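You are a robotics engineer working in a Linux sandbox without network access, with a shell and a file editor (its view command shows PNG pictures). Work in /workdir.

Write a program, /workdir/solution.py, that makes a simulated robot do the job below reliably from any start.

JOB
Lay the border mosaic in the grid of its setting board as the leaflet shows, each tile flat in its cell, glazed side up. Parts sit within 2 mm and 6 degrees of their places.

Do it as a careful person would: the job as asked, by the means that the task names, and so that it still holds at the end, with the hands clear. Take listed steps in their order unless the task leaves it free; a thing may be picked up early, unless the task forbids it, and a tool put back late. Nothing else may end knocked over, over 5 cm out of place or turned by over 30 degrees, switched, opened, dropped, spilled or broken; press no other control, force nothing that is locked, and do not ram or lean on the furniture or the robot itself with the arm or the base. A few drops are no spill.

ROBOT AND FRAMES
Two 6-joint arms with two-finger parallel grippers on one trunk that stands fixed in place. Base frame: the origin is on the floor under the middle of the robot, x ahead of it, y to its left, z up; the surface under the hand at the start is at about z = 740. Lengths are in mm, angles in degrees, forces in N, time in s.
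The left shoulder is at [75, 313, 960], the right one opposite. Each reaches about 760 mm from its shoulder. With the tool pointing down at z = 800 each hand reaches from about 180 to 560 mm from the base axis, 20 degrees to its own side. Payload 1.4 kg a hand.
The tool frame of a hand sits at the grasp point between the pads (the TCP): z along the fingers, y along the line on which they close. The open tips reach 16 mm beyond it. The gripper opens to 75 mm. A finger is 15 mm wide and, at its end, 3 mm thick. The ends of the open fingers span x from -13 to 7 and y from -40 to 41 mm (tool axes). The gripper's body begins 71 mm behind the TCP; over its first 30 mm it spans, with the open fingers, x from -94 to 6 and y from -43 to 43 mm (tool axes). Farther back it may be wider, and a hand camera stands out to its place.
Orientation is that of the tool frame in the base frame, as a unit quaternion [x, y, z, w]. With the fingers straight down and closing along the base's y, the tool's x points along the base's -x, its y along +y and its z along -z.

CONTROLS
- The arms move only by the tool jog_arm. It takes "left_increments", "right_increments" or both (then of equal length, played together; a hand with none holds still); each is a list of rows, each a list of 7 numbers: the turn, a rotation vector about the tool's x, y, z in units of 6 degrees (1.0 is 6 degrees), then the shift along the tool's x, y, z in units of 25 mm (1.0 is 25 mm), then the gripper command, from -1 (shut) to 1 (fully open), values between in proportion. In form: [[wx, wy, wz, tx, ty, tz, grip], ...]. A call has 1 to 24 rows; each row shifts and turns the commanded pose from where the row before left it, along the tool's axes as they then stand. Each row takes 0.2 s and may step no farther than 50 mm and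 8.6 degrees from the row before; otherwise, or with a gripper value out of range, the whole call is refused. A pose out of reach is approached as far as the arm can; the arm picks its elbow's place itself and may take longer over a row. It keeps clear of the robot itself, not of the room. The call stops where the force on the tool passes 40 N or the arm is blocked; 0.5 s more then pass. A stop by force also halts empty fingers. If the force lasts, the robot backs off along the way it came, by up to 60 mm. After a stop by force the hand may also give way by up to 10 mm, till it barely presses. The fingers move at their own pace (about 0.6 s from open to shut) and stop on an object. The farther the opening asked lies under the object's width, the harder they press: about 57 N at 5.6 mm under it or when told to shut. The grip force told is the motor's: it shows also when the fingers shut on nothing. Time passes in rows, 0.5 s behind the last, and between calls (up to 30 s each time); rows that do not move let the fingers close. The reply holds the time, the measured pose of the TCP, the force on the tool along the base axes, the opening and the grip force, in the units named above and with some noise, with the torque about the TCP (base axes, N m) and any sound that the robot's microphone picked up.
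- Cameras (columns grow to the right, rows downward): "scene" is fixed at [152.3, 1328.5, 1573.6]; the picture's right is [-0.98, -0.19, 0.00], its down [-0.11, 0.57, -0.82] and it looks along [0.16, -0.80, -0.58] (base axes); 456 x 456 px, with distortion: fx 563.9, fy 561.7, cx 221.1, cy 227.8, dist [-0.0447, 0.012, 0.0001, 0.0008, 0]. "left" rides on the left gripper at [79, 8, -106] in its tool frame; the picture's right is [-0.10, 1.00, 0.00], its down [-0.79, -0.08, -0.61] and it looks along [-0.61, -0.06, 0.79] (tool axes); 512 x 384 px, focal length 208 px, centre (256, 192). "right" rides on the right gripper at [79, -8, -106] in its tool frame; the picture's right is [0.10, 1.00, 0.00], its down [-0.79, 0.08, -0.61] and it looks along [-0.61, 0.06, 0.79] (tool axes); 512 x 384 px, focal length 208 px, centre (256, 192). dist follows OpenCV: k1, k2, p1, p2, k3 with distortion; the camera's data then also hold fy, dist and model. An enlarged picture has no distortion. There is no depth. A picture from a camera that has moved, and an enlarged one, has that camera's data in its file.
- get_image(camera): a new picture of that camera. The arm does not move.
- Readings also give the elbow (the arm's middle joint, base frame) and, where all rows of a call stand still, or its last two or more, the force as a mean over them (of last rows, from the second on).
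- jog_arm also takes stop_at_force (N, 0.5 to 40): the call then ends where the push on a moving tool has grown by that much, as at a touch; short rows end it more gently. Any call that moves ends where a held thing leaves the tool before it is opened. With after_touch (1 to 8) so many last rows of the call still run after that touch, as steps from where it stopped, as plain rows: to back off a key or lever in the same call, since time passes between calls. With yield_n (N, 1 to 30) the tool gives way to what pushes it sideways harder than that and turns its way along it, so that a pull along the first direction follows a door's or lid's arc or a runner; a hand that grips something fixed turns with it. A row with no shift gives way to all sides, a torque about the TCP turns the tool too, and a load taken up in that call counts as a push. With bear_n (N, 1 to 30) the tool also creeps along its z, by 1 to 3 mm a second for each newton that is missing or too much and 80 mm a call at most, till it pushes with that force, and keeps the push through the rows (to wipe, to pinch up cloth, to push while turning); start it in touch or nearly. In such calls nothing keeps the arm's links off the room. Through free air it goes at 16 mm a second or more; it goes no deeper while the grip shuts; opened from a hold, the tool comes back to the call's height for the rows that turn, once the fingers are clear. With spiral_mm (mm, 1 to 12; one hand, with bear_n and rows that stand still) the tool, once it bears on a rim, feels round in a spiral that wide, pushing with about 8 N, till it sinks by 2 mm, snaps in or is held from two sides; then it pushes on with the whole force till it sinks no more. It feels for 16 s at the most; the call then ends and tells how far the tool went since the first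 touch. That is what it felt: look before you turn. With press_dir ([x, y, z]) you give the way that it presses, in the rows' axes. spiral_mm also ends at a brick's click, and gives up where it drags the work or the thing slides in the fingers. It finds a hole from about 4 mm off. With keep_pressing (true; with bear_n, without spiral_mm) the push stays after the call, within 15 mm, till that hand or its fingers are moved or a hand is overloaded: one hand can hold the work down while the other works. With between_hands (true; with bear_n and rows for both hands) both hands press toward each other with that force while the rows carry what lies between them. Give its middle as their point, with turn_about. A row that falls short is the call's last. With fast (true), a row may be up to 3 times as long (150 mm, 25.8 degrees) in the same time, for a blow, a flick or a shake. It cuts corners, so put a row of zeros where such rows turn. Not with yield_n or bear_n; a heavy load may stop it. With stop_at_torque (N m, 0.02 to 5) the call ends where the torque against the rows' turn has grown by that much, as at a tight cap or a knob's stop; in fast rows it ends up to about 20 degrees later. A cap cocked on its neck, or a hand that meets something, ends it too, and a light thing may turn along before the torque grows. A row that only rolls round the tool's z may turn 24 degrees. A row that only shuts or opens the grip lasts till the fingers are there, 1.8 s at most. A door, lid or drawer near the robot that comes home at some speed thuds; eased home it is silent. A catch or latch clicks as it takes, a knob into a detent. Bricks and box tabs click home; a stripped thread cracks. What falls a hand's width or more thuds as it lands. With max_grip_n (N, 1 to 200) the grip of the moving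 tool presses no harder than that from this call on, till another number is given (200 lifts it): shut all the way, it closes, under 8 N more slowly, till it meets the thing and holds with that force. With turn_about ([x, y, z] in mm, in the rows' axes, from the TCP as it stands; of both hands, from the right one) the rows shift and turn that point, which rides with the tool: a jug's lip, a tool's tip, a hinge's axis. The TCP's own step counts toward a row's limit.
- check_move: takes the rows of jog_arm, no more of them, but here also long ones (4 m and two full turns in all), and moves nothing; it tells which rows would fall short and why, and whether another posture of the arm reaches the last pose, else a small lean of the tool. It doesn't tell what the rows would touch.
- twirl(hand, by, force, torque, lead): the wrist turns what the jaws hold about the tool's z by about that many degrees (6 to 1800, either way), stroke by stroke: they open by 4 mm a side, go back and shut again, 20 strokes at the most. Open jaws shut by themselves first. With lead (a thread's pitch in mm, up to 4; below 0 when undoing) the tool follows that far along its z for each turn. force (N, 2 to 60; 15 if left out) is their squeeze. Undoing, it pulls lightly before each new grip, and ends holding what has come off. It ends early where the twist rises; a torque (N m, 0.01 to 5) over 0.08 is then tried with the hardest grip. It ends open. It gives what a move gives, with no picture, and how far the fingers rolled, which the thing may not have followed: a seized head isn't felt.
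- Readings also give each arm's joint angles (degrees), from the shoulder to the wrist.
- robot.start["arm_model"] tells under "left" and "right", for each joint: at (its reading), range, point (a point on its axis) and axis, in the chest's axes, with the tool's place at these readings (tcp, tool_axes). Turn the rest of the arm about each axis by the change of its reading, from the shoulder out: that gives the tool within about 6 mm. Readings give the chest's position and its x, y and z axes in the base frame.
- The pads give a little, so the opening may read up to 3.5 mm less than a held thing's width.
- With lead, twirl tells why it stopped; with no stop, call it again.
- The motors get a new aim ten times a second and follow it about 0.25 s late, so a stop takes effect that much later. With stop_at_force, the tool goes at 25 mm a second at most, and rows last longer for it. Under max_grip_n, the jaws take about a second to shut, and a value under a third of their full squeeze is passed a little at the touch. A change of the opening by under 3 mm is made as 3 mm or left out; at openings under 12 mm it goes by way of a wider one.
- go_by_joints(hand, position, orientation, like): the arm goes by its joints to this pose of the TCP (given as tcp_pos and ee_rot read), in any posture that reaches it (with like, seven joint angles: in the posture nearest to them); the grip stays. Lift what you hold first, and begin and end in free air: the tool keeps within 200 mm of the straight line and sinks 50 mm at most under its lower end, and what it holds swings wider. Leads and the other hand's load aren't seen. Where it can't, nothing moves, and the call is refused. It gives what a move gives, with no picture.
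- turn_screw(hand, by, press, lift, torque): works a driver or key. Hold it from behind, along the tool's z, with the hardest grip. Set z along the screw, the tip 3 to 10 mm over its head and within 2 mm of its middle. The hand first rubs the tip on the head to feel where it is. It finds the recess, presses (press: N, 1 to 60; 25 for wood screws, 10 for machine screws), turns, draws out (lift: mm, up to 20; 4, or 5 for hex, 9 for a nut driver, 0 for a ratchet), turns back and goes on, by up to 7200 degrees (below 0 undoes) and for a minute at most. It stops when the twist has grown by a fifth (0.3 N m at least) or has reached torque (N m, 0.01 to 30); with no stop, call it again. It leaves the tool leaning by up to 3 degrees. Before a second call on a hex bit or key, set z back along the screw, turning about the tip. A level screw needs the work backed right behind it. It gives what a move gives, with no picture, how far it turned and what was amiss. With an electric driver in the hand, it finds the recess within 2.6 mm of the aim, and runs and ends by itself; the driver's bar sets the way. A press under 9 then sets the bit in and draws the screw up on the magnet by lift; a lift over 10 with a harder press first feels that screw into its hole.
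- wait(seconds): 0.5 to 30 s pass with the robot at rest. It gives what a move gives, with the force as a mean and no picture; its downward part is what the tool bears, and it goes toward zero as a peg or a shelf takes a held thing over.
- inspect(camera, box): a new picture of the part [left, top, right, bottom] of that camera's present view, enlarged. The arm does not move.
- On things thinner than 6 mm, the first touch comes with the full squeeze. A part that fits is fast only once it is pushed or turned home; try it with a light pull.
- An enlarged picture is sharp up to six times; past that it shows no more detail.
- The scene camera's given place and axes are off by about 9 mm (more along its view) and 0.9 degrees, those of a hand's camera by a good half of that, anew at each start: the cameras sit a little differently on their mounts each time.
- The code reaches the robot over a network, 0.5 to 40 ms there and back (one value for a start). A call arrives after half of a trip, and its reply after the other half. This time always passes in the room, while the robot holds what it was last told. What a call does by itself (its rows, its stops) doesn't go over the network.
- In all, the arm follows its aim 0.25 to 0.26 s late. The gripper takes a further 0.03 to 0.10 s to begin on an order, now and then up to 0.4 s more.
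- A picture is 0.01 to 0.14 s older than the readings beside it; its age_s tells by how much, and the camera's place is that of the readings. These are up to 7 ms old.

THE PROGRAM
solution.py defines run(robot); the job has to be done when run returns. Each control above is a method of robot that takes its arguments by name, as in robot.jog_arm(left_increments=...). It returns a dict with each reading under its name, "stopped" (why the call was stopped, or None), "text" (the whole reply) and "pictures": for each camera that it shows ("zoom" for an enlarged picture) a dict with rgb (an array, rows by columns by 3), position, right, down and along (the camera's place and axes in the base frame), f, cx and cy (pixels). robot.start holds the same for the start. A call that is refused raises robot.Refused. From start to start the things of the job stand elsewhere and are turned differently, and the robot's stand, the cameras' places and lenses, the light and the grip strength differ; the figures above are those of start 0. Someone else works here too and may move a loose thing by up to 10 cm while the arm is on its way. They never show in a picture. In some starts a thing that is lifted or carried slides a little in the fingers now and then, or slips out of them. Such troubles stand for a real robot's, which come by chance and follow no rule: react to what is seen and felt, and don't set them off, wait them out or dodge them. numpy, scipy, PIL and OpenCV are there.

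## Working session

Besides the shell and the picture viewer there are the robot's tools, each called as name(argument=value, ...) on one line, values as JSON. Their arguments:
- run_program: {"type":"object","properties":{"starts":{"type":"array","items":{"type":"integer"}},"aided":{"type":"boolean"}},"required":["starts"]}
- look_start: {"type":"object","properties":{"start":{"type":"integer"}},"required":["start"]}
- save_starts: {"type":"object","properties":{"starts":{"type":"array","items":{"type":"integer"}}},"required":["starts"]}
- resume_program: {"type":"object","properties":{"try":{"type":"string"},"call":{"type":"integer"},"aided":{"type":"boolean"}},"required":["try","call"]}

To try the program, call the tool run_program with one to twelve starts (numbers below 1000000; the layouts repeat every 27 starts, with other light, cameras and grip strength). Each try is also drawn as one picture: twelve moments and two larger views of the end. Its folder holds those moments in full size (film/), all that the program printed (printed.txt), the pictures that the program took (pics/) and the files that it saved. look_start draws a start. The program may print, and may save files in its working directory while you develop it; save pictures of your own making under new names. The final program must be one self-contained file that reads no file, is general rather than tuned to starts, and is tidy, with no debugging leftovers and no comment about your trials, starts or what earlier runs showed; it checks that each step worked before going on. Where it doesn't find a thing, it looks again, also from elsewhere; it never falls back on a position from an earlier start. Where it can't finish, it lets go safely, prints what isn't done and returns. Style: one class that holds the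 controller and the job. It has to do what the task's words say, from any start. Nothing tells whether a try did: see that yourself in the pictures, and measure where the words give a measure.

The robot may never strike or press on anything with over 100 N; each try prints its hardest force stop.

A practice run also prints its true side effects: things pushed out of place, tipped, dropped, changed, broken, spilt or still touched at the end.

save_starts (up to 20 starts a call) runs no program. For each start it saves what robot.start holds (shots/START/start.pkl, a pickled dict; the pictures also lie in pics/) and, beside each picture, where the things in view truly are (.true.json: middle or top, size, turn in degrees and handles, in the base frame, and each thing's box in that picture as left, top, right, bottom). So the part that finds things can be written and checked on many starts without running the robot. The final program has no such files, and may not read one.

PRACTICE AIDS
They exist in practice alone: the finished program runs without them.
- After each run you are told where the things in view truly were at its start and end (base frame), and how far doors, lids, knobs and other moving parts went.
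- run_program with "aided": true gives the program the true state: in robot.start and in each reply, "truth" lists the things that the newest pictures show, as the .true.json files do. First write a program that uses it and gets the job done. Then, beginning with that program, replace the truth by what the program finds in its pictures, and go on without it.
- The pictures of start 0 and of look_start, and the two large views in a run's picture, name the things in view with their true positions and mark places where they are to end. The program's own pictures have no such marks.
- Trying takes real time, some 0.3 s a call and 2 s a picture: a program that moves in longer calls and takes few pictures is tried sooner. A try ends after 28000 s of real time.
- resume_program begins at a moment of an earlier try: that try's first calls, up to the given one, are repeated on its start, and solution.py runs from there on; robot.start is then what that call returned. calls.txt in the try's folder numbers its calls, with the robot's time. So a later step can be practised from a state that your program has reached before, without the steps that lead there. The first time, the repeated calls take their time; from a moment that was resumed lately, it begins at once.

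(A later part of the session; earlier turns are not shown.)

```bash
cd /workdir && sed -n 470,900p src/d_ctrl.py
```

```text
            note("identify", view=view, kind=kind, near=match.pose[:3, 3], shape=tile.kind, pose=tile.pose, **STATE(self))  # debug
            log("FOUND", tile.kind.name, tile.pose[:3, 3], heading(tile.pose[:, 0]), float(slope(tile.pose)), float(tile.merit))  # debug
            if tile.merit > 1.05:
                return self.take_in(tile, view.eye[:3, 3])
            if match.score < 0.75:
                ruled_out.append(match)
        raise Trouble(f"a {kind.name} has gone missing")

    def take_in(self, tile, eye):
        """Files a stray that was seen from the point eye: at a cell, or as a loose tile."""
        place = inv(self.board) @ tile.pose
        for cell in self.cells:
            if cell.kind is tile.kind and cell.tile is None:
                if overhang(cell.kind, inv(nearest_turn(cell.kind, cell.pose, place)) @ place) < 6:
                    cell.tile = place
                    return
        on_table = self.resting(tile.kind, tile.pose)[2, 3] < self.table_z + 1
        if slope(tile.pose) < (16 if on_table else 4):
            middle = tile.pose @ shift(z=tile.kind.height / 2)
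            tile.pose = level(middle, middle[2, 3] - tile.kind.height / 2)
        self.ground(tile, eye, 0, 0)
        self.tiles.append(tile)

    def ground(self, tile, eye, under, over):
        """Slides a tile that lies on the table along the ray from eye, till it is at most so far under or over it."""
        height = apply(tile.pose, tile.kind.foot)[:, 2].min() - self.table_z
        if height < 8:
            ray = tile.pose[:3, 3] - eye
            tile.pose = shift(*ray * (np.clip(height, -under, over) - height) / ray[2]) @ tile.pose

    # -------------------------------------------------------------------------------- planning

    def nearest_hand(self, point):
        return min(self.arms, key=lambda arm: norm(point - arm.base))

    def layer_for(self, cell):
        """The arm that works at a cell: the one nearer to the board, save where it would have to stretch."""
        arm, point = self.nearest_hand(self.board[:3, 3]), apply(self.board, cell.pose[:3, 3])
        return arm if norm(point[:2] - arm.base[:2]) < EASY_REACH else self.nearest_hand(point)

    def clear_of_trunk(self, arm, tool):
        """Whether the arm can come to a pose without meeting the robot's body; near it, the robot is asked."""
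        x, y, _ = apply(tool, arm.wrist)
        if (x > 300 or abs(y) > 580) and not near_trunk(tip_of(tool)):
            return True
        key, deeper = (arm.side, *tool.round(2).ravel()), shift(-3, 0, -3) @ tool
        if key not in self.checked and (x > 185 or abs(y) > 460 or tool[2, 3] > 850):
            route = self.route(arm, shift(z=np.clip(self.carry_z - tip_of(tool)[2], 0, 20)) @ deeper) + [deeper]
            reply = self.robot.check_move(**rows_for(arm, steps_through(arm, route, 150, 30)[:24]))
            self.checked[key] = "body" not in reply["text"]
        return self.checked.get(key, False)

    def reaches(self, arm, tool):
        """Whether the arm's joints let it work in this pose and come to it from above."""
        return joint_room(arm, tool) > 5 and joint_room(arm, shift(z=self.carry_z - tip_of(tool)[2]) @ tool) > 2

    def can_look_from(self, arm, tool):
        return (joint_room(arm, tool) > 4 and self.clearance(apply(tool, OPEN_HAND), 5) > 5
                and self.clear_of_trunk(arm, tool))

    def posture_at(self, cell, tip, turns):
        """The most upright pose, turned in one of these ways, that has the fingertips at tip and a cell in sight."""
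        def hidden(tool):
            return in_trunk(np.linspace(corners, apply(tool, arm.mount[:3, 3]), 20)).any(0).sum()

        arm, corners = self.layer, apply(self.board @ cell.pose, cell.kind.foot)
        options = [hand_pose(tip, heading(-true_tool(arm)[:, 0]) + angle, lean)
                   for lean, angle in product((0, 15, -15, 30, -30, -40), turns)]
        return next((tool for tool in sorted(options, key=hidden) if self.can_look_from(arm, tool)), None)

    def opening_for(self, place, grasp, tile):
        """How far the fingers have room to open round a tile, if at all; a stray's place is known more closely."""
        tool = place @ grasp.pose
        if self.clearance(apply(tool, grasp.opened), 4, tile) > 2:
            return grasp.opening
        return grasp.width + 7 if not tile.range and self.clearance(apply(tool, grasp.loosened), 1.5, tile) > 0 else 0

    def can_pick(self, arm, place, grasp, tile):
        tool = place @ grasp.pose
        return self.reaches(arm, tool) and self.opening_for(place, grasp, tile) and self.clear_of_trunk(arm, tool)

    def ways_to_lay(self, kind, cells):
        """The grasps and cells with which the fingers have room to let go of a tile, the best ones first.

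        The hand leans little more than it has to, save near the trunk or to keep the elbow bent.
        """
        ways = []
        for grasp, cell, angle in product(GRASPS[kind.name], cells, kind.turns):
            target = cell.pose @ turn("z", angle)
            tool = self.board @ target @ grasp.pose
            if self.reaches(self.layer, tool) and self.clearance(apply(tool, grasp.loosened), 1.5) > -6:
                cost = grasp.cost + max(50 - motor_joints(self.layer, tool)[2], 0) / 2
                ways.append(Record(grasp=grasp, cell=cell, target=target, tool=tool, lean=abs(grasp.lean), cost=cost))
        return [way for way in sorted(ways, key=lambda way: way.cost)
                if way.lean <= 20 or (self.board @ way.target)[0, 3] < 200
                or way.lean <= min(other.lean for other in ways if other.cell is way.cell) + 10]

    def choose_layer(self, kind):
        """Settles which arm lays the next tile of this kind, and gives its ways; an arm does its own cells first."""
        free = [cell for cell in self.cells if cell.kind is kind and cell.tile is None]
        for any_cell, arm in product((False, True), sorted(self.arms, key=lambda arm: arm is not self.layer)):
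            self.layer = arm
            ways = self.ways_to_lay(kind, [cell for cell in free if any_cell or self.layer_for(cell) is arm])
            if ways:
                return ways
        self.layer = self.layer_for(free[0])
        return []

    def best_way(self, place, tile, ways):
        """The best of these ways for a tile that lies at this place."""
        if tile.kind is tile.kind.upright and norm(place[:2, 3] - self.layer.base[:2]) < 620:
            for _, group in groupby(ways, key=lambda way: id(way.grasp)):
                group = list(group)
                if self.can_pick(self.layer, place, group[0].grasp, tile):
                    for way in group:
                        if self.clear_of_trunk(self.layer, way.tool):
                            return way
        return None

    def room(self, points, but):
        """How far points on the table are from its edges, from the board and from all loose tiles but one."""
        bare = cv2.morphologyEx(self.bare.astype(np.uint8), cv2.MORPH_CLOSE, np.ones((3, 3)))
        gap = np.minimum(cv2.distanceTransform(bare, cv2.DIST_L2, 5)[self.map_cells(points)] * MAP_STEP - 8,
                         outside(rectangle(*BOARD), self.board, points) - 8)
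        for other in self.tiles:
            if other is not but:
                gap = np.minimum(gap, outside(other.kind.outline, other.pose, points))
        return gap

    def free_places(self, tile, arms, gap=15):
        """Poses on the bare table with a gap round this tile; those that these arms reach easily come first."""
        steps = np.arange(0, MAP_SIZE * MAP_STEP, 10)
        spots = apply(level(self.map, self.table_z), at_height(np.array(list(product(steps, steps))), 0))
        distances = np.array([norm(spots[:, :2] - arm.base[:2], axis=1) for arm in arms])
        effort = norm(spots - tile.pose[:3, 3], axis=1) / 4 + np.maximum(abs(distances - 340) - 80, 0).sum(0)
        good = (self.room(spots, tile) > 15 + gap) & (abs(distances - 420) < 200).all(0)
        good &= (spots[:, 0] > 260) | (abs(spots[:, 1]) > 540)
        spots, places = spots[good][np.argsort(effort[good])], []
        while len(spots) and len(places) < 500:
            options = (shift(*spots[0]) @ turn("z", heading(tile.pose[:, 0]) + angle)
                       for angle in sorted(range(-150, 181, 30), key=abs))
            places += [place for place in options if self.room(apply(place, tile.kind.rim), tile).min() > gap]
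            spots = spots[norm(spots - spots[0], axis=1) > 18]
        return places

    def plan_ferry(self, tile, ways):
        """An arm, a grasp and a place to put a tile down at, from where it can be laid, taken over or rolled."""
        def serves(place, choice):
            if choice:
                return self.best_way(place, tile, choice)
            return any(self.can_pick(self.layer, place, grasp, tile) for grasp in onward)

        grasps, upright = GRASPS[tile.kind.name], tile.kind is tile.kind.upright
        onward = grasps if upright else [grasp for grasp, _ in tipping_grasps(tile.kind)]
        picks = [(arm, grasp) for grasp, arm in product(grasps, self.arms)
                 if self.can_pick(arm, tile.pose, grasp, tile)]
        plain = [way for way in ways if way.cost < ways[0].cost + 1]
        wishes = [(15, plain), (15, ways), (8, ways)] * upright + [(8, None)] * (not serves(tile.pose, None))
        for (gap, choice), arm in product(wishes, sorted(self.arms, key=lambda arm: arm is not self.layer)):
            holds = [grasp for hand, grasp in picks if hand is arm]
            for place in self.free_places(tile, [arm, self.layer], gap) if holds else ():
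                grasp = next((grasp for grasp in holds if self.can_pick(arm, place, grasp, tile)), None)
                if grasp and all(serves(place @ turn("z", error), choice) for error in (-8, 8)):
                    return arm, grasp, place
        return None

    def plan_roll(self, tile):
        """An arm, a grasp and a pose in which to put down a tile that isn't upright, so that it tips over."""
        places = [place for place in self.free_places(tile, [self.nearest_hand(tile.pose[:3, 3])])
                  if self.room(apply(place @ shift(y=-tile.kind.height), tile.kind.rim), tile).min() > 15]
        for (grasp, tipped), arm in product(tipping_grasps(tile.kind), self.arms):
            for place in places if self.can_pick(arm, tile.pose, grasp, tile) else ():
                tool = place @ tipped @ grasp.pose
                if all(self.reaches(arm, step) and self.clearance(apply(step, grasp.loosened), 8, tile) > -3
                       and self.clear_of_trunk(arm, step) for step in (tool, shift(*-50 * tool[:2, 2]) @ tool)):
                    return arm, grasp, place @ tipped
        return None

    def plan_drag(self, tile):
        """An arm, a pose with its fingertips on a tile, and a stroke that draws it into reach and into the clear.

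        Where the hand leans too far for its pads to touch the tile's top, the fingers hook over its edge,
        and they take a pencil behind its crest, or it would roll. A leaning wrist sags as it bears down,
        so the hand is given room for that if there is any. The hand is rolled, save to get under the trunk's plate.
        """
        def cost(stroke):
            gaps = self.room((rim + np.linspace(0.2, 1, 9)[:, None, None] * stroke).reshape(-1, 3), tile)
            gaps, rolling = gaps.reshape(9, -1).min(1), abs(stroke @ tile.pose[:3, 1]) * (tile.kind is PENCIL)
            return (max(abs(norm((top + stroke - arm.base)[:2]) - 370) - 90, 0) + 0.2 * (norm(stroke) + rolling)
                    + 2 * np.maximum(3 - gaps, 0).sum() + 2 * max(20 - gaps[-1], 0))

        face = tile.pose @ shift(z=tile.kind.height)
        top, rim, points = face[:3, 3], apply(face, tile.kind.rim), gripper_points(0)
        arm, rolls = self.nearest_hand(top), (0,) if near_trunk(top) else (90, -90)
        spots = apply(face, at_height(0.6 * round_about(inset(tile.kind.outline, 4), 2), 0))
        spots = [top, *spots[np.argsort(norm(spots - arm.base, axis=1))]]
        touches = list(product(spots, (0, 20, -20, -28, 35, -35)))
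        strokes = sorted((apply(turn("z", angle), [length, 0, 0]) for angle, length
                          in product(range(0, 360, 15), (40, 75, 110, 150))), key=cost)
        for (sag, margin), stroke in product(((10, 20), (0, 3)), strokes[:20]):
            hooks = list(product([rim[(unit(top - rim) @ stroke).argmax()]], (45, -45, 50, 55, 60, 65)))
            across = unit(stroke) @ face[:3, 1] * (tile.kind is PENCIL)
            behind = -5 * across * abs(across) * face[:3, 1]
            path = [shift(*share * stroke) for share in np.linspace(0, 1, 5)]
            for (spot, lean), facing, roll in product(touches + hooks, (1, 0.5, 0), rolls):
                tool, sagged = (hand_pose(spot + behind, facing * heading(top - arm.base), angle) @ turn("z", roll)
                                for angle in (lean, lean + sag * np.sign(lean)))
                if (all(self.reaches(arm, step @ tool) and self.clearance(apply(step @ tool, points), 3, tile) > 2
                        and self.clearance(apply(step @ sagged, HAND), margin, tile) > 2 for step in path)
                        and all(self.clear_of_trunk(arm, step @ tool) for step in path[::2])):
                    log("   sag", sag)  # debug
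                    return arm, tool, stroke
        return None

    # -------------------------------------------------------------------------------- handling

    def approach(self, arm, tile, hover):
        """Brings the tool to a pose that is given in a loose tile's frame, and finds the tile's exact place."""
        self.turn_to(arm)
        for _ in range(3):
            self.travel(arm, tile.pose @ hover)
            if not tile.range:
                return
            view = self.close_up(arm, tile.kind, tile.pose, 18)
            match = self.match_near(view, self.surfaces(view), tile.kind, tile.pose[:3, 3], 18, tile)
            log("   match", match.pose[:2, 3] - tile.pose[:2, 3], float(match.score), float(match.colour))  # debug
            note("match", view=view, kind=tile.kind, pose=match.pose)  # debug
            if match.score < 0.5:
                self.lose(tile)
                raise Trouble(f"the {tile.kind.name} isn't where it was")
            tile.pose = nearest_turn(match.kind, match.pose, tile.pose)
            if norm(tip_of(tile.pose @ hover)[:2] - tip_of(true_tool(arm))[:2]) < 7:
                return

    def locate(self, arm, tile):
        """Measures a loose tile's pose from close by, and tells whether its edges showed well enough for that."""
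        view, flat = self.close_up(arm, tile.kind, tile.pose, 6), slope(tile.pose) < 1
        spread = errors_in_view(view, tile.pose, 1.2 if tile.range else 2, 2.5, 0.3 if flat else 2)
        fit = fit_tile([view], tile.kind, tile.pose, spread, 20)
        note("locate", view=view, kind=tile.kind, prior=tile.pose, fit=fit.pose, table=self.table_z)  # debug
        log("   locate", to_vector(inv(tile.pose) @ fit.pose), fit.score)  # debug
        if fit.score > 0.25:
            tile.pose = level(fit.pose, fit.pose[2, 3]) if flat else fit.pose
            self.ground(tile, view.eye[:3, 3], 4, 1.5)
        return fit.score > 0.25

    def pick(self, arm, tile, grasp):
        """Takes a loose tile by its sides."""
        above = shift(z=tile.kind.height + 9 - grasp.height) @ grasp.pose
        self.failed_picks.append(tile.pose[:3, 3])
        arm.opening = opening = self.opening_for(tile.pose, grasp, tile)
        self.approach(arm, tile, above)
        if not self.locate(arm, tile):
            self.lose(tile)
            raise Trouble(f"the {tile.kind.name} doesn't lie as it should")
        goal = tile.pose @ grasp.pose
        if joint_room(arm, goal) < 2:
            tile.pose, tile.range = shift(z=max(self.table_z - tile.pose[2, 3], 0)) @ tile.pose, 0
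            self.failed_picks.pop()
            raise Trouble(f"the {tile.kind.name} needs another grasp")
        if opening < grasp.opening:
            self.settle(arm, tile.pose @ shift(z=-5) @ above)
        else:
            self.move(arm, tile.pose @ above, stride=8)
        self.move(arm, goal, stride=8)
        if tile.kind.stripe is not None and tip_of(goal)[2] < self.table_z + 17:
            self.touch_down(arm)
            felt = apply(true_tool(arm), finger_corners(opening, 1)[0])[:, 2].min() - tile.pose[2, 3]
            log("   felt", float(felt))  # debug
            goal = shift(z=np.clip(felt + 0.5, -6, 6)) @ goal
            self.move(arm, shift(z=3) @ goal, stride=8)
        self.settle(arm, goal)
        if norm(tip_of(goal) - tip_of(true_tool(arm))) < 2.5:
            self.set_opening(arm, 0, max_grip_n=GRIP_FORCE)
        log("   gripped", arm.width, "of", float(grasp.width), to_vector(inv(goal) @ true_tool(arm)))  # debug
        if not -2.2 < arm.width - grasp.width < 0.4:
            self.lose(tile)
            self.let_go(arm, opening)
            raise Trouble(f"the {tile.kind.name} wasn't gripped by its sides")
        self.failed_picks.pop()
        self.forget(tile)
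        held = shift(*apply(inv(true_tool(arm)), goal[:3, 3]) * [1, 0, 1]) @ inv(grasp.pose)
        arm.load = Record(kind=tile.kind, grasp=grasp, origin=tile.pose, gripped=held, pose=held)

    def lift(self, arm):
        """Raises the fingers off what they touched, in as many steps as the soft joints take to follow."""
        clear = tip_of(true_tool(arm))[2] + 14
        for _ in range(4):
            if tip_of(true_tool(arm))[2] < clear:
                self.move(arm, shift(z=20) @ true_tool(arm), stride=10)

    def let_go(self, arm, opening, back=0):
        arm.load = None
        self.set_opening(arm, opening)
        if back:
            self.move(arm, shift(*-back * true_tool(arm)[:2, 2]) @ true_tool(arm), stride=10)
        self.lift(arm)

    def bear_down(self, arm, steps):
        self.jog(arm, steps, bear_n=RUB_FORCE, press_dir=(-true_tool(arm)[2, :3]).tolist(), keep_pressing=True)

    def touch_down(self, arm):
        """Lowers the tool till it rests on something."""
        for _ in range(4):
            before = arm.read[2, 3]
            self.bear_down(arm, [np.eye(4)] * 8)
            log("   touch", tip_of(true_tool(arm)), SPY.last[arm.side + "_contact_force"])  # debug
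            if before - arm.read[2, 3] < 0.5:
                return

    def put_down(self, arm, place):
        """Sets the held tile down; one that is tilted falls flat as the fingers draw back from under it."""
        load, tilted = arm.load, bool(slope(place) > 1)
        self.travel(arm, shift(z=18) @ place @ load.grasp.pose)
        self.move(arm, shift(z=9) @ place @ load.grasp.pose, stride=5)
        self.touch_down(arm)
        tile = Record(kind=load.kind, pose=place, range=np.inf)
        if tilted or load.kind is not load.kind.upright or place[2, 3] > self.table_z + 10:
            self.lose(tile)
        else:
            self.tiles.append(tile)
        self.let_go(arm, min(load.grasp.width + (6 if tilted else 10), FULL_OPENING), 30 * tilted)

    def rub(self, arm, stroke, stride):
        """Sets the shut fingertips down on what lies just under them and draws it along."""
        self.touch_down(arm)
        goal = tip_of(true_tool(arm)) + stroke
        for _ in range(5):
            left = (goal - tip_of(true_tool(arm))) * [1, 1, 0]
            if left @ unit(stroke) < 0.5 * stride:
                break
            steps = steps_through(arm, [shift(*left + 2 * unit(left)) @ true_tool(arm)], stride, 8)
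            self.bear_down(arm, [np.eye(4)] * 2 + steps)
            log("   rub to", tip_of(true_tool(arm)), SPY.last[arm.side + "_contact_force"])  # debug
        self.lift(arm)

    def drag(self, tile):
        """Draws a tile that can't be gripped over the table."""
        self.failed_picks.append(tile.pose[:3, 3])
        plan = self.plan_drag(tile)
        if not plan:
            self.lose(tile)
            raise Trouble(f"a {tile.kind.name} seems to be out of reach")
        arm, tool, stroke = plan
        log("DRAG", arm.side, 180 - slope(tool), stroke)  # debug
        touch = inv(tile.pose) @ tool
        arm.opening = 40
        self.approach(arm, tile, shift(z=30) @ touch)
        self.locate(arm, tile)
        self.set_opening(arm, 0)
        self.move(arm, shift(z=6) @ tile.pose @ touch, stride=10)
        tile.pose = shift(*stroke) @ tile.pose
        if tile.range:
            tile.range = np.inf
        else:
            self.lose(tile)
        self.rub(arm, stroke, 6)
        self.move(arm, self.raised(arm, true_tool(arm)))

    # -------------------------------------------------------------------------------- laying

    def neighbours(self, cell):
        return [(other.kind, other.tile) for other in self.cells if other.tile is not None and other is not cell]

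    def register(self, cell, tile):
        """A view round a cell, with the board's pose as it shows there; tile is its tile's pose in the room."""
        def visible(points, directions, tiles):
            clear = sample(view.blocked, project(view, apply(seen, points))) == 0
            for (kind, place), side in product(tiles + [(cell.kind, inv(self.board) @ tile)], (-0.8, 0.8)):
                clear &= ~hidden_by(kind, place, inv(seen)[:3, 3], points + side * np.cross(directions, [0, 0, 1]))
            return clear

        arm, laid = self.layer, self.neighbours(cell)
        round_fingers = level(true_tool(arm), self.board[2, 3]) @ shift(25)
        view = self.snap(arm, apply(round_fingers, at_height(rectangle(130, 130), 0)))
        seen = inv(view.eye) @ self.board
        rings = [apply(place, kind.rings[3]) for kind, place in laid if kind.colour != "black"]
        rims = np.array(short_pieces([edge for ring in rings for edge in zip(ring, np.roll(ring, -1, 0))])[:2])
        rims = rims[:, visible(*rims, [(kind, place) for kind, place in laid if kind is PENCIL])]
        ribs = visible(RIB_POINTS + [0, 0, 1], RIB_DIRECTIONS, laid)
        fits = []
        for x, y in product((0, -4, 4), repeat=2):
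            fits.append(fit_board(view, seen @ shift(x, y), [2, 2, 1.5, 0.35, 0.35, 0.5], (4, 3, 2, 1, 1), ribs,
                                  cell.pose[:3, 3], rims))
            if fits[-1] and fits[-1].share > 0.6:
                break
        fit = max(filter(None, fits), key=lambda fit: fit.matched, default=None)
        note("register", view=view, kind=cell.kind, tile=tile, board=self.board, ribs=fit and fit.pose, cell=cell.pose, visible=ribs, laid=[(k.name, t) for k, t in laid])  # debug
        if not fit or fit.matched < 15 or fit.share < 0.25:
            raise Trouble("the ribs of the grid weren't seen")
        log("   ribs", fit.matched, float(fit.share), len(fits), to_vector(inv(seen @ cell.pose) @ fit.pose @ cell.pose))  # debug
        view.board = view.eye @ fit.pose
        return view

    def measure_load(self, arm, neighbours=()):
        """How the tile sits in the fingers, and whether it has slid; the pads leave it free to slide and to pitch."""
        def fit_within(prior, slide):
            spread = likely_errors(prior, np.eye(4), [slide, 0.4, slide, 1.0, 2 * slide, 0.8])
            return fit_tile([view], load.kind, prior, spread, 12, neighbours)

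        load = arm.load
        view = self.close_up(arm, load.kind, true_tool(arm) @ load.pose, 6)
        view.eye = true_mount(arm)
        fit = fit_within(load.gripped, 0.8)
        for slide in (2, 5):
            wider = fit_within(fit.pose if fit.slid else load.pose, slide) if fit.score < 0.55 else fit
            if wider.score > fit.score + 0.06:
                fit, wider.slid = wider, True
        note("load", view=view, kind=load.kind, prior=load.pose, spread=None, fit=fit.pose, score=fit.score)  # debug
        log("   load", to_vector(fit.pose @ inv(load.pose) @ shift(*load.pose[:3, 3]))[:3] - load.pose[:3, 3], to_vector(fit.pose @ inv(load.pose))[3:], fit.score, "SLID" * fit.slid)  # debug
        return fit

    def misalignment(self, way, board, height=None):
        """How far the held tile is beside its cell, and how far under the height from which it is let go."""
        arm, kind = self.layer, way.cell.kind
        tile = inv(board @ way.target) @ true_tool(arm) @ arm.load.pose
        centred = self.board @ way.target @ shift(z=tile[2, 3]) @ inv(level(tile, tile[2, 3])) @ tile
        fingers = self.clearance(apply(centred @ inv(arm.load.pose), way.grasp.loosened), 1.2, way.cell)
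        lowest = apply(tile, kind.rings[0])[:, 2].min()
        rise = max(RIB_HEIGHT + 1.3 - lowest, 1.3 - fingers) if height is None else height - lowest
        return Record(tile=tile, aside=overhang(kind, tile), rise=rise)

    def line_up(self, way, board, tolerance, tries, height=None):
        """Nudges the held tile until it is level over its cell, and as low as ribs and neighbours allow."""
        arm = self.layer
        for _ in range(tries):
            off = self.misalignment(way, board, height)
            if off.aside < tolerance and -1.5 < off.rise < 0.6 and slope(off.tile) * way.cell.kind.radius < 60:
                break
            tool, gain = true_tool(arm), 1.0 if abs(off.rise) > 2 else 0.65
            goal = board @ way.target @ shift(z=off.tile[2, 3] + off.rise) @ inv(arm.load.pose)
```

```bash
cd /workdir && sed -n 900,1400p src/d_ctrl.py; cat dev/pv.py; cat /tmp/j.py
```

```text
            goal = board @ way.target @ shift(z=off.tile[2, 3] + off.rise) @ inv(arm.load.pose)
            self.move(arm, tool @ from_vector(gain * to_vector(inv(tool) @ goal)), stride=5)
        log("      line up", _, to_vector(off.tile), float(off.aside), float(off.rise))  # debug

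    def lower(self, way, recheck):
        """Brings the held tile into line just over its cell; on a recheck it must not have slid on the way."""
        arm, load, cell = self.layer, self.layer.load, way.cell
        board = self.register(cell, true_tool(arm) @ load.pose).board
        self.line_up(way, board, 0.9, 3, 16)
        for attempt in range(10):
            self.line_up(way, board, 0.4, 6)
            board = self.register(cell, true_tool(arm) @ load.pose).board
            if recheck and (self.ready(way, board, attempt) or attempt % 3 == 2):
                laid = [(kind, inv(true_tool(arm)) @ board @ place) for kind, place in self.neighbours(cell)]
                fit = self.measure_load(arm, laid)
                load.pose = fit.pose if fit.score > 0.35 else load.pose
                if fit.slid or fit.score < 0.35:
                    return False
            if self.ready(way, board, attempt):
                log("   RELEASE", attempt, to_vector(self.misalignment(way, board).tile))  # debug
                return True
        return False

    def lay(self, tile, way):
        """Takes a tile to its cell and lets it go just over the ribs."""
        arm, cell = self.layer, way.cell
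        self.pick(arm, tile, way.grasp)
        for recheck in (True, True, False):
            self.travel(arm, self.board @ way.target @ shift(z=20) @ inv(arm.load.pose))
            fit = self.measure_load(arm)
            if fit.score < 0.35 or slope(way.grasp.pose @ fit.pose) > 12:
                raise Trouble(f"the {cell.kind.name} sits askew in the fingers")
            arm.load.pose, arm.load.gripped = fit.pose, fit.pose if fit.slid else arm.load.gripped
            if self.lower(way, recheck):
                cell.tile = way.target
                return self.let_go(arm, way.grasp.width + 6)
        raise Trouble(f"the {cell.kind.name} couldn't be lined up with its cell")

    def ready(self, way, board, attempt):
        off = self.misalignment(way, board)
        return off.aside < 0.6 + 0.05 * attempt and -2 < off.rise < 1

    def register_on_tiles(self, cell, view):
        """The board's pose in a registered view, refined on the flat tiles that are down in their cells."""
        tiles, others = [], []
        for other in self.cells:
            if other.tile is not None:
                group = tiles if other.seated and other.kind is not PENCIL else others
                group.append((other.kind, view.board @ other.tile))
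        middle = cell.pose @ shift(z=10)
        return fit_mosaic(view, view.board @ middle, tiles, others, view.board[2, 3] + RIB_HEIGHT) @ inv(middle)

    def view_cell(self, cell):
        """Enlarged pictures of a cell from two sides, with the camera's poses put right by the board."""
        arm, views = self.layer, []
        point = apply(self.board @ cell.pose, [0, 0, 28])
        for turns in ((0, 45, -45, 90, -90, 180), (90, -90, 70, -70, 110, -110, 50, -50, 30, -30)):
            goal = self.posture_at(cell, point, turns)
            if goal is not None and self.go_to(arm, goal):
                around = self.register(cell, self.board @ cell.tile)
                walled_in = cell.seated and cell.kind is not PENCIL
                cell.board = self.register_on_tiles(cell, around) if walled_in else around.board
                view = self.close_up(arm, cell.kind, cell.board @ cell.tile, 9)
                view.eye, around.eye = (self.board @ inv(cell.board) @ eye for eye in (view.eye, around.eye))
                view.masks, view.around = self.surfaces(view), around
                views.append(view)
        if not views:
            raise Trouble(f"the cell of a {cell.kind.name} can't be seen")
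        return views

    def fit_at_cell(self, views, cell, shape, prior, spread):
        """Fits a tile near a cell, in the board's frame; its merit is less where it can't be or has another colour."""
        crest = self.board[2, 3] + RIB_HEIGHT
        fit = fit_tile(views, shape, self.board @ prior, np.diag(spread), 20, self.known_tiles(cell), crest)
        foot = apply(fit.pose, at_height(round_about(inset(shape.outline, 3), 4), 0))
        buried = max((self.floor(foot, 0, cell) - foot[:, 2]).max(), crest - apply(fit.pose, shape.foot)[:, 2].min())
        colour = max(colour_share(view, view.masks, shape, fit.pose) for view in views)
        merit = (fit.score + max(stripe_merit(view, view.masks, shape, fit.pose) for view in views)
                 - max(buried - RIB_HEIGHT - 2.2, 0) / 8 - max(0.25 - colour, 0))
        return Record(kind=shape, pose=inv(self.board) @ fit.pose, merit=merit)

    def examine(self, cell, views):
        """Measures how the tile at a cell lies, and whether it is down in its cell.

        One that was down and hasn't been handled since stays so unless the pictures clearly say otherwise.
        """
        def best_of(guesses):
            return max((self.fit_at_cell(views, cell, *guess) for guess in guesses), key=lambda fit: fit.merit)

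        kind, target = cell.kind, nearest_turn(cell.kind, cell.pose, cell.tile)
        home = self.fit_at_cell(views, cell, kind, target @ shift(z=-SETTLING / 2), TIGHT)
        fit = best_of([(kind, target @ shift(z=1.5), LOOSE), (kind, cell.tile, WIDE_OPEN)]
                      + [(kind, target @ perch, LOOSE) for perch in perches(kind)]
                      + [(kind.shapes[1], target @ turn("z", angle), LOOSE) for angle in (0, 180) if kind is PENCIL])
        log("   home", float(home.merit), "other", float(fit.merit), apply(inv(target) @ fit.pose, fit.kind.foot)[:, 2], float(overhang(kind, inv(target) @ fit.pose)))  # debug
        fit = home if home.merit + 0.06 * cell.seated > fit.merit else fit
        if fit.merit < 0.42 and not cell.seated:
            moves = product(range(-10, 11, 5), range(-10, 11, 5), (3, 9))
            fit = best_of([(fit.kind, fit.pose, WIDE_OPEN)] + [(kind, cell.tile @ shift(*m), WIDE_OPEN) for m in moves])
        note("examine", views=views, kind=kind, prior=cell.tile, fit=fit.pose, shape=fit.kind, cell=cell.pose, laid=[(k.name, t) for k, t in self.neighbours(cell)], board=self.board, colour=self.layer.table_colour)  # debug
        log("AGAIN" if cell.seated else "LAID", fit.kind.name, to_vector(inv(target) @ fit.pose), apply(fit.pose, fit.kind.foot)[:, 2], float(fit.merit))  # debug
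        least, play = (0.25, 2.2) if cell.seated else (0.36, 1.6 if cell.rubs else 0.6)
        cell.tile, cell.seated = None, False
        if fit.merit < least:
            self.lost.append((kind, apply(self.board, cell.pose[:3, 3])))
            raise Trouble(f"the {kind.name} isn't at its cell")
        if fit.kind is not kind:
            self.tiles.append(Record(kind=fit.kind, pose=cell.board @ fit.pose, range=0))
            raise Trouble(f"the {kind.name} has fallen on its side")
        off = inv(target) @ fit.pose
        highest = apply(off, kind.foot)[:, 2].max()
        cell.seated = highest < play and overhang(kind, off) < (3.5 if highest < 0.3 else 2.2)
        cell.tile = target @ shift(*0.8 * np.clip(off[:2, 3], -0.5, 0.5), -SETTLING) if cell.seated else fit.pose

    def looks_perched(self, cell, views):
        """Whether a tile that was down in its cell now seems rather to lie on a rib."""
        def fit(prior, spread):
            return fit_tile(views, cell.kind, self.board @ prior, np.diag(spread), 0, self.known_tiles(cell), crest)

        crest, down = self.board[2, 3] + RIB_HEIGHT, cell.tile @ shift(z=SETTLING)
        rivals = [fit(down @ perch, LOOSE) for perch in perches(cell.kind)]
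        scores = [rival.score for rival in rivals if apply(rival.pose, cell.kind.foot)[:, 2].max() > crest - 2.4]
        return max(scores, default=0) > fit(cell.tile, TIGHT).score + 0.08

    def check_neighbours(self, cell, views):
        """The tiles beside one that has been handled are in doubt again if they seem to have been shoved."""
        for other in self.cells:
            if other.done and other is not cell and other.kind is not PENCIL:
                if outside(cell.kind.outline, cell.pose, apply(other.tile, other.kind.rim)).min() < 6:
                    other.done = not self.looks_perched(other, [view.around for view in views])
                    if not other.done: log("DOUBT", other.kind.name, other.tile[:2, 3])  # debug

    def seat(self, cell):
        """Rubs a tile that has come to rest on a rib towards its cell; each new stroke is longer, as the arm gives."""
        arm, foot = self.layer, cell.kind.foot
        errors = (apply(nearest_turn(cell.kind, cell.pose, cell.tile), foot) - apply(cell.tile, foot)) * [1, 1, 0]
        weights = norm(errors, axis=1) ** 4
        spot, error = 0.6 * weights @ foot / weights.sum(), weights @ errors / weights.sum()
        point = apply(cell.board @ cell.tile, spot + [0, 0, cell.kind.height])
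        goal = self.posture_at(cell, point + [0, 0, 20], (0, 45, -45, 90, -90, 180))
        if goal is None:
            raise Trouble(f"the {cell.kind.name} can't be reached at its cell")
        arm.opening = 0
        self.travel(arm, shift(z=-16) @ goal)
        log("   SEAT", spot, error)  # debug
        self.rub(arm, cell.board[:3, :3] @ unit(error) * min(norm(error) + 3 * (cell.rubs % 4) - 2, 12), 1.0)

    # -------------------------------------------------------------------------------- the whole

    def loose(self, kind):
        return [tile for tile in self.tiles if tile.kind.upright is kind]

    def lacks(self, kind):
        return len(self.loose(kind)) < sum(cell.kind is kind and cell.tile is None for cell in self.cells)

    def failures(self, tile):
        return sum(norm(tile.pose[:3, 3] - place) < 20 for place in self.failed_picks)

    def choose_tile(self, kind, ways):
        """The loose tile of this kind that is easiest to lay, as a fresh look shows it; strays come first."""
        def effort(tile):
            way = self.best_way(tile.pose, tile, ways)
            distance = norm(tile.pose[:3, 3] - self.layer.base)
            return (way.cost if way else 30) + distance / 200 + 10 * self.failures(tile) - 60 * (not tile.range)

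        if not self.loose(kind):
            self.survey(lambda: self.loose(kind))
        if not self.loose(kind):
            self.lost += [(kind, apply(self.board, [x, 0, 0])) for x in (-80, 80)]
            raise Trouble(f"no {kind.name} was found")
        tile = min(self.loose(kind), key=effort)
        way, point = self.best_way(tile.pose, tile, ways), tile.pose[:3, 3]
        arm = self.layer if way else self.nearest_hand(point)
        yaw = heading(-(tile.pose @ way.grasp.pose)[:, 0] if way else point - arm.base)
        if not tile.range or not self.look_from(arm, point, yaw, 120):
            return tile
        self.observe(self.snap(arm))
        near = [other for other in self.loose(kind) if norm(other.pose[:3, 3] - point) < 130]
        if not near:
            self.lose(tile)
            raise Trouble(f"the {kind.name} isn't where it was")
        return min(near, key=lambda other: norm(other.pose[:3, 3] - point))

    def tile_in_the_way(self, kind):
        """The loose tile on the board that lies nearest to a free cell of this kind."""
        spots = [apply(self.board, cell.pose[:3, 3]) for cell in self.cells if cell.kind is kind and cell.tile is None]
        tiles = [tile for tile in self.tiles if outside(rectangle(*BOARD), self.board, tile.pose[:3, 3]) < 20]
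        if not tiles:
            raise Trouble(f"no free cell for a {kind.name} can be reached")
        return min(tiles, key=lambda tile: norm(spots - tile.pose[:3, 3], axis=1).min())

    def fetch(self, kind):
        """Lays a tile of this kind, or else brings one nearer to where it can be laid from, or clears the way."""
        ways = self.choose_layer(kind)
        tile = self.choose_tile(kind, ways) if ways else self.tile_in_the_way(kind)
        if self.failures(tile) % 3 == 2:
            return self.drag(tile)
        way = self.best_way(tile.pose, tile, ways)
        log("TILE", self.layer.side, tile.kind.name, to_vector(tile.pose)[[0, 1, 2, 5]], way and (way.grasp.height, way.grasp.lean, round(way.grasp.width)))  # debug
        if way:
            return self.lay(tile, way)
        plan = tile.kind is not tile.kind.upright and self.plan_roll(tile) or self.plan_ferry(tile, ways)
        if not plan:
            return self.drag(tile)
        arm, grasp, place = plan
        log("FERRY", arm.side, grasp.lean, grasp.height, grasp.width, to_vector(place))  # debug
        self.pick(arm, tile, grasp)
        self.put_down(arm, place)

    def finish_cell(self, cell):
        """Sees whether a tile is down in its cell; if not, it is rubbed in or, failing that, laid anew."""
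        self.layer = self.layer_for(cell)
        self.turn_to(self.layer)
        views, handled = self.view_cell(cell), not cell.seated
        self.examine(cell, views)
        if handled:
            self.check_neighbours(cell, views)
        cell.done, cell.rubs = cell.seated, 0 if cell.seated else cell.rubs + 1
        if cell.rubs % 4:
            self.seat(cell)
        elif not cell.done:
            self.tiles.append(Record(kind=cell.kind, pose=cell.board @ cell.tile, range=0))
            cell.tile = None

    def advance(self, kind):
        """Does the next thing that brings the cells of this kind nearer to being done."""
        self.checked = {}
        self.put_back()
        trails = [i for i, (sought, _) in enumerate(self.lost) if self.lacks(sought)]
        doubtful = [cell for cell in self.cells if cell.tile is not None and not cell.done]
        if trails:
            self.search(*self.lost.pop(trails[-1]))
        elif doubtful:
            self.finish_cell(min(doubtful, key=lambda cell: (cell.seated, self.layer_for(cell) is not self.layer)))
        else:
            self.fetch(kind)

    def put_back(self):
        for arm in self.arms:
            if arm.load:
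                self.put_down(arm, arm.load.origin)

    def prepare(self):
        self.find_board()
        away = heading(self.board[:, 1] * np.sign(self.board[:2, 1] @ (self.board[:2, 3] - self.layer.base[:2])))
        self.map = shift(*self.board[:2, 3], self.table_z) @ turn("z", away) @ shift(*[-MAP_SIZE * MAP_STEP / 2] * 2)
        self.learn_arm(self.layer, 8)
        other = next(arm for arm in self.arms if arm is not self.layer)
        self.learn_arm(other, 8 if any(self.layer_for(cell) is other for cell in self.cells) else 4)
        log("calibrated", self.arms[0].errors, self.arms[1].errors, to_vector(self.board))  # debug
        for _ in range(2):
            self.survey(lambda: not any(self.lacks(kind) for kind in KINDS))
        log("survey", [len(self.loose(kind)) for kind in KINDS])  # debug
        note("map", bare=self.bare.copy(), relief=self.relief.copy(), map=self.map, board=self.board, tiles=[(t.kind.name, t.pose) for t in self.tiles], errors=[a.errors for a in self.arms])  # debug

    def lay_all(self):
        """Works through the leaflet's steps in their order, until every tile is seen to be down in its cell."""
        rounds = Counter()
        while not all(cell.done for cell in self.cells):
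            kind = next(cell.kind for cell in self.cells if not cell.done)
            rounds[kind.name] += 1
            if (rounds[kind.name] > ROUNDS_FOR_A_STEP or self.surveys > MOST_SURVEYS
                    or any(self.failures(tile) > MOST_FAILURES for tile in self.tiles)):
                raise Trouble(f"not every {kind.name} could be laid")
            try:
                self.advance(kind)
            except (Trouble, self.robot.Refused) as trouble:
                print(f"Trying again, as {trouble}.")

    def look_over(self):
        """Examines every cell of the finished mosaic once more, and mends what has been shoved since."""
        for cell in self.cells:
            cell.done = False
        self.lay_all()

    def run(self):
        try:
            self.prepare()
            self.lay_all()
            self.look_over()
            print("The mosaic is laid: every tile was seen to be down in its cell.")
        except (Trouble, self.robot.Refused) as trouble:
            missing = [cell.kind.name for cell in self.cells if not cell.seated]
            print(f"Not done, as {trouble}. Still to be laid: {', '.join(missing)}.")
        for arm in self.arms * 2:
            with suppress(Trouble, self.robot.Refused):
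                self.put_back()
                self.park(arm)

import sys,glob,numpy as np,cv2
from PIL import Image
run=sys.argv[1];a,b=int(sys.argv[2]),int(sys.argv[3]);cnt=int(sys.argv[4]) if len(sys.argv)>4 else 12
num=lambda f:int(f.split('/')[-1].split('_')[0])
fs=sorted([f for f in glob.glob(f'/workdir/runs/{run}/pics/*.png') if a<=num(f)<=b and (len(sys.argv)<6 or sys.argv[5] in f.split('/')[-1])],key=num)
fs=[fs[int(i)] for i in np.unique(np.linspace(0,len(fs)-1,cnt).round())]
ims=[]
for f in fs:
    im=np.array(Image.open(f).convert('RGB'));im=(255*(im/255)**.7).astype(np.uint8);im=cv2.resize(im,(512,384))
    cv2.putText(im,f.split('/')[-1],(3,14),0,.5,(255,255,0),1,cv2.LINE_AA);ims.append(im)
cols=2 if len(ims)<5 else 3
W=np.zeros((384*((len(ims)+cols-1)//cols),512*cols,3),np.uint8)
for k,i in enumerate(ims): W[k//cols*384:k//cols*384+384,k%cols*512:k%cols*512+512]=i
Image.fromarray(W).save('/workdir/pics/z.png')
__name__='x';exec(open('/workdir/dev/t60.py').read())
def log(*a): print('   ',*[round(x,2) if isinstance(x,float) else x for x in a])
run='045_start21';F=dict(pics(run))
m=MosaicSetter(Record(start=pickle.load(open('/workdir/shots/21/start.pkl','rb'))));L=m.arms[0];m.layer=L;m.hands=m.arms[:]
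L.errors,m.board,L.table_colour,m.map=pickle.load(open('/tmp/s21.pkl','rb'))
for c in m.cells[:6]: c.tile=c.pose@shift(z=-.8);c.seated=True;c.done=True
cell=m.cells[4];cell.seated=False;cell.done=False;cell.tile=cell.pose;print((m.board@cell.pose)[:3,3])
m.go_to=lambda *a:True;m.posture_at=lambda *a:np.eye(4);m.rest=lambda a:None
ims=[]
for ns in ((908,909,912,913),(924,925,928,929),(940,941,945,946),(956,957,960,961)):
    q=list(ns)
    def snap(arm,p=None):
        n=q.pop(0);v=load_view(m,L,F[n]);print('  pic',n,tip_of(true_tool(L)).round(),round(180-slope(true_tool(L))),inverse(L,L.read).round()) if n in ns[::2] else 0;return v
    m.snap=snap;views=m.view_cell(cell);m.examine(cell,views)
    foot=cell.kind.foot;errors = (apply(nearest_turn(cell.kind, cell.pose, cell.tile), foot) - apply(cell.tile, foot)) * [1, 1, 0]
    weights = norm(errors, axis=1) ** 4
    spot, error = 0.6 * weights @ foot / weights.sum(), weights @ errors / weights.sum()
    print('spot',spot,'error in room',m.board[:3,:3]@error,'foot',foot[:,:2].tolist())
    for v in views: ims.append(draw_tile(bright(v.rgb),v,cell.kind,inv(v.eye)@m.board@cell.tile))
grid(ims,4)
# held poses before release
for n in (779,780,793,794,811,812,837,838,855,856,880,881,887,888,896,897,902,903):
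    if n in F: v=load_view(m,L,F[n]);print(n,round(v.f),to_vector(inv(m.board@cell.pose)@shift(*tip_of(true_tool(L))))[:3],round(180-slope(true_tool(L)),1),inverse(L,L.read).round(1))
```

```bash
cd /workdir && ls runs/050_start25/pics/*.png | wc -l; head -3 runs/050_start25/calls.txt | cut -c1-200; awk '{print}' runs/050_start25/calls.txt | cut -c1-90 | grep -n -E " (12[0-9][0-9]|1[3-4][0-9]0)\.[0-9] s" | head -5; tail -2 runs/050_start25/calls.txt | cut -c1-200; python3 dev/pv.py 050_start25 1500 1750 15; cp pics/z.png pics/z1.png;  python3 dev/pv.py 050_start156 1500 2264 18 ; cp pics/z.png pics/z2.png; cat dev/t60.py | head -40
```

```text
628
1 2.6 s jog_arm
2 4.7 s jog_arm
3 5.7 s wait
1219:1219 1200.5 s wait
1220:1220 1200.5 s inspect
1221:1221 1201.4 s jog_arm
1222:1222 1202.1 s jog_arm
1223:1223 1202.8 s jog_arm
2397 2837.3 s jog_arm
2398 2838.2 s jog_arm
exec(open('/workdir/dev/lib.py').read())
def pics(run):
    num=lambda f:int(f.split('/')[-1].split('_')[0])
    return [(num(f),f) for f in sorted(glob.glob(f'/workdir/runs/{run}/pics/*.png'),key=num) if num(f)]
def load_view(m,arm,f):
    c=json.load(open(f[:-4]+'.json'));c['rgb']=np.array(Image.open(f).convert('RGB'))
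    v=Record(arm=arm,rgb=c['rgb'].astype(np.float32)*arm.gains,f=c['f'],width=arm.width,centre=np.array([c['cx'],c['cy']]),read=camera_pose(c)@inv(arm.mount))
    arm.read=v.read
    v.eye=true_tool(arm,v.read)@true_mount(arm);v.blocked=gripper_mask(v,2 if v.f<215 else .5)|silhouette(v,TRUNK_POINTS);return v
def replay(run,s,first,last,verbose=True):
    m=MosaicSetter(Record(start=pickle.load(open(f'/workdir/shots/{s}/start.pkl','rb'))));P=[p for p in pics(run) if first<=p[0]<=last]
    A={a.side:a for a in m.arms};fing={'left':[],'right':[]};taken=Counter();out=[]
    for i,(n,f) in enumerate(P):
        zoom='zoom' in f;side=(P[i+1][1] if zoom else f).split('_')[-1][:-4];arm=A[side];v=load_view(m,arm,f)
        if m.board is None:
            z=TABLE_Z+BOARD_THICKNESS;fit=find_grid(v,v.eye,z);m.layer=arm;m.board=level(v.eye@fit.pose,z);m.board_views.append((v,fit.pose));m.calibrate();continue
        if zoom:
            m.snap=lambda *a:v;m.measure_fingers(arm,fing[side]);continue
        reach=10 if taken[side]>1 else 30
        fit=search_ribs(v,inv(v.eye)@m.board,reach)
        guess=inv(v.eye)@m.board
        ok=m.learn_from(v,reach);taken[side]+=ok;out.append((n,v,guess,fit))
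        if verbose: print(n,side,ok,fit and (fit.matched,round(fit.share,2),to_vector(inv(guess)@fit.pose)),len(RIB_POINTS),round(norm(guess[:3,3])),bool(arm.finger_marks))
    return m,out
if __name__=='__main__':
    m,out=replay(sys.argv[1],sys.argv[2],int(sys.argv[3]),int(sys.argv[4]))
    print(m.arms[0].errors,m.arms[1].errors,to_vector(m.board))
    ims=[]
    for n,v,g,fit in out:
        if v.arm.side=='left': continue
        p=project(v,apply(g,RIB_POINTS));c=(p.min(0)+p.max(0))/2;x,y=np.clip(c-[85,64],0,[512-170,384-128]).astype(int)
        im=bright(v.rgb[y:y+128,x:x+170],3)
        for S,col in((g,(0,0,255)),(fit and fit.pose,(255,255,0))):
            if S is not None:
                for q in project(v,apply(S,RIB_POINTS)): cv2.circle(im,tuple(int(t) for t in (q-[x,y])*3),0,col,1)
        ims.append(label(im,n))
    grid(ims,3)
```

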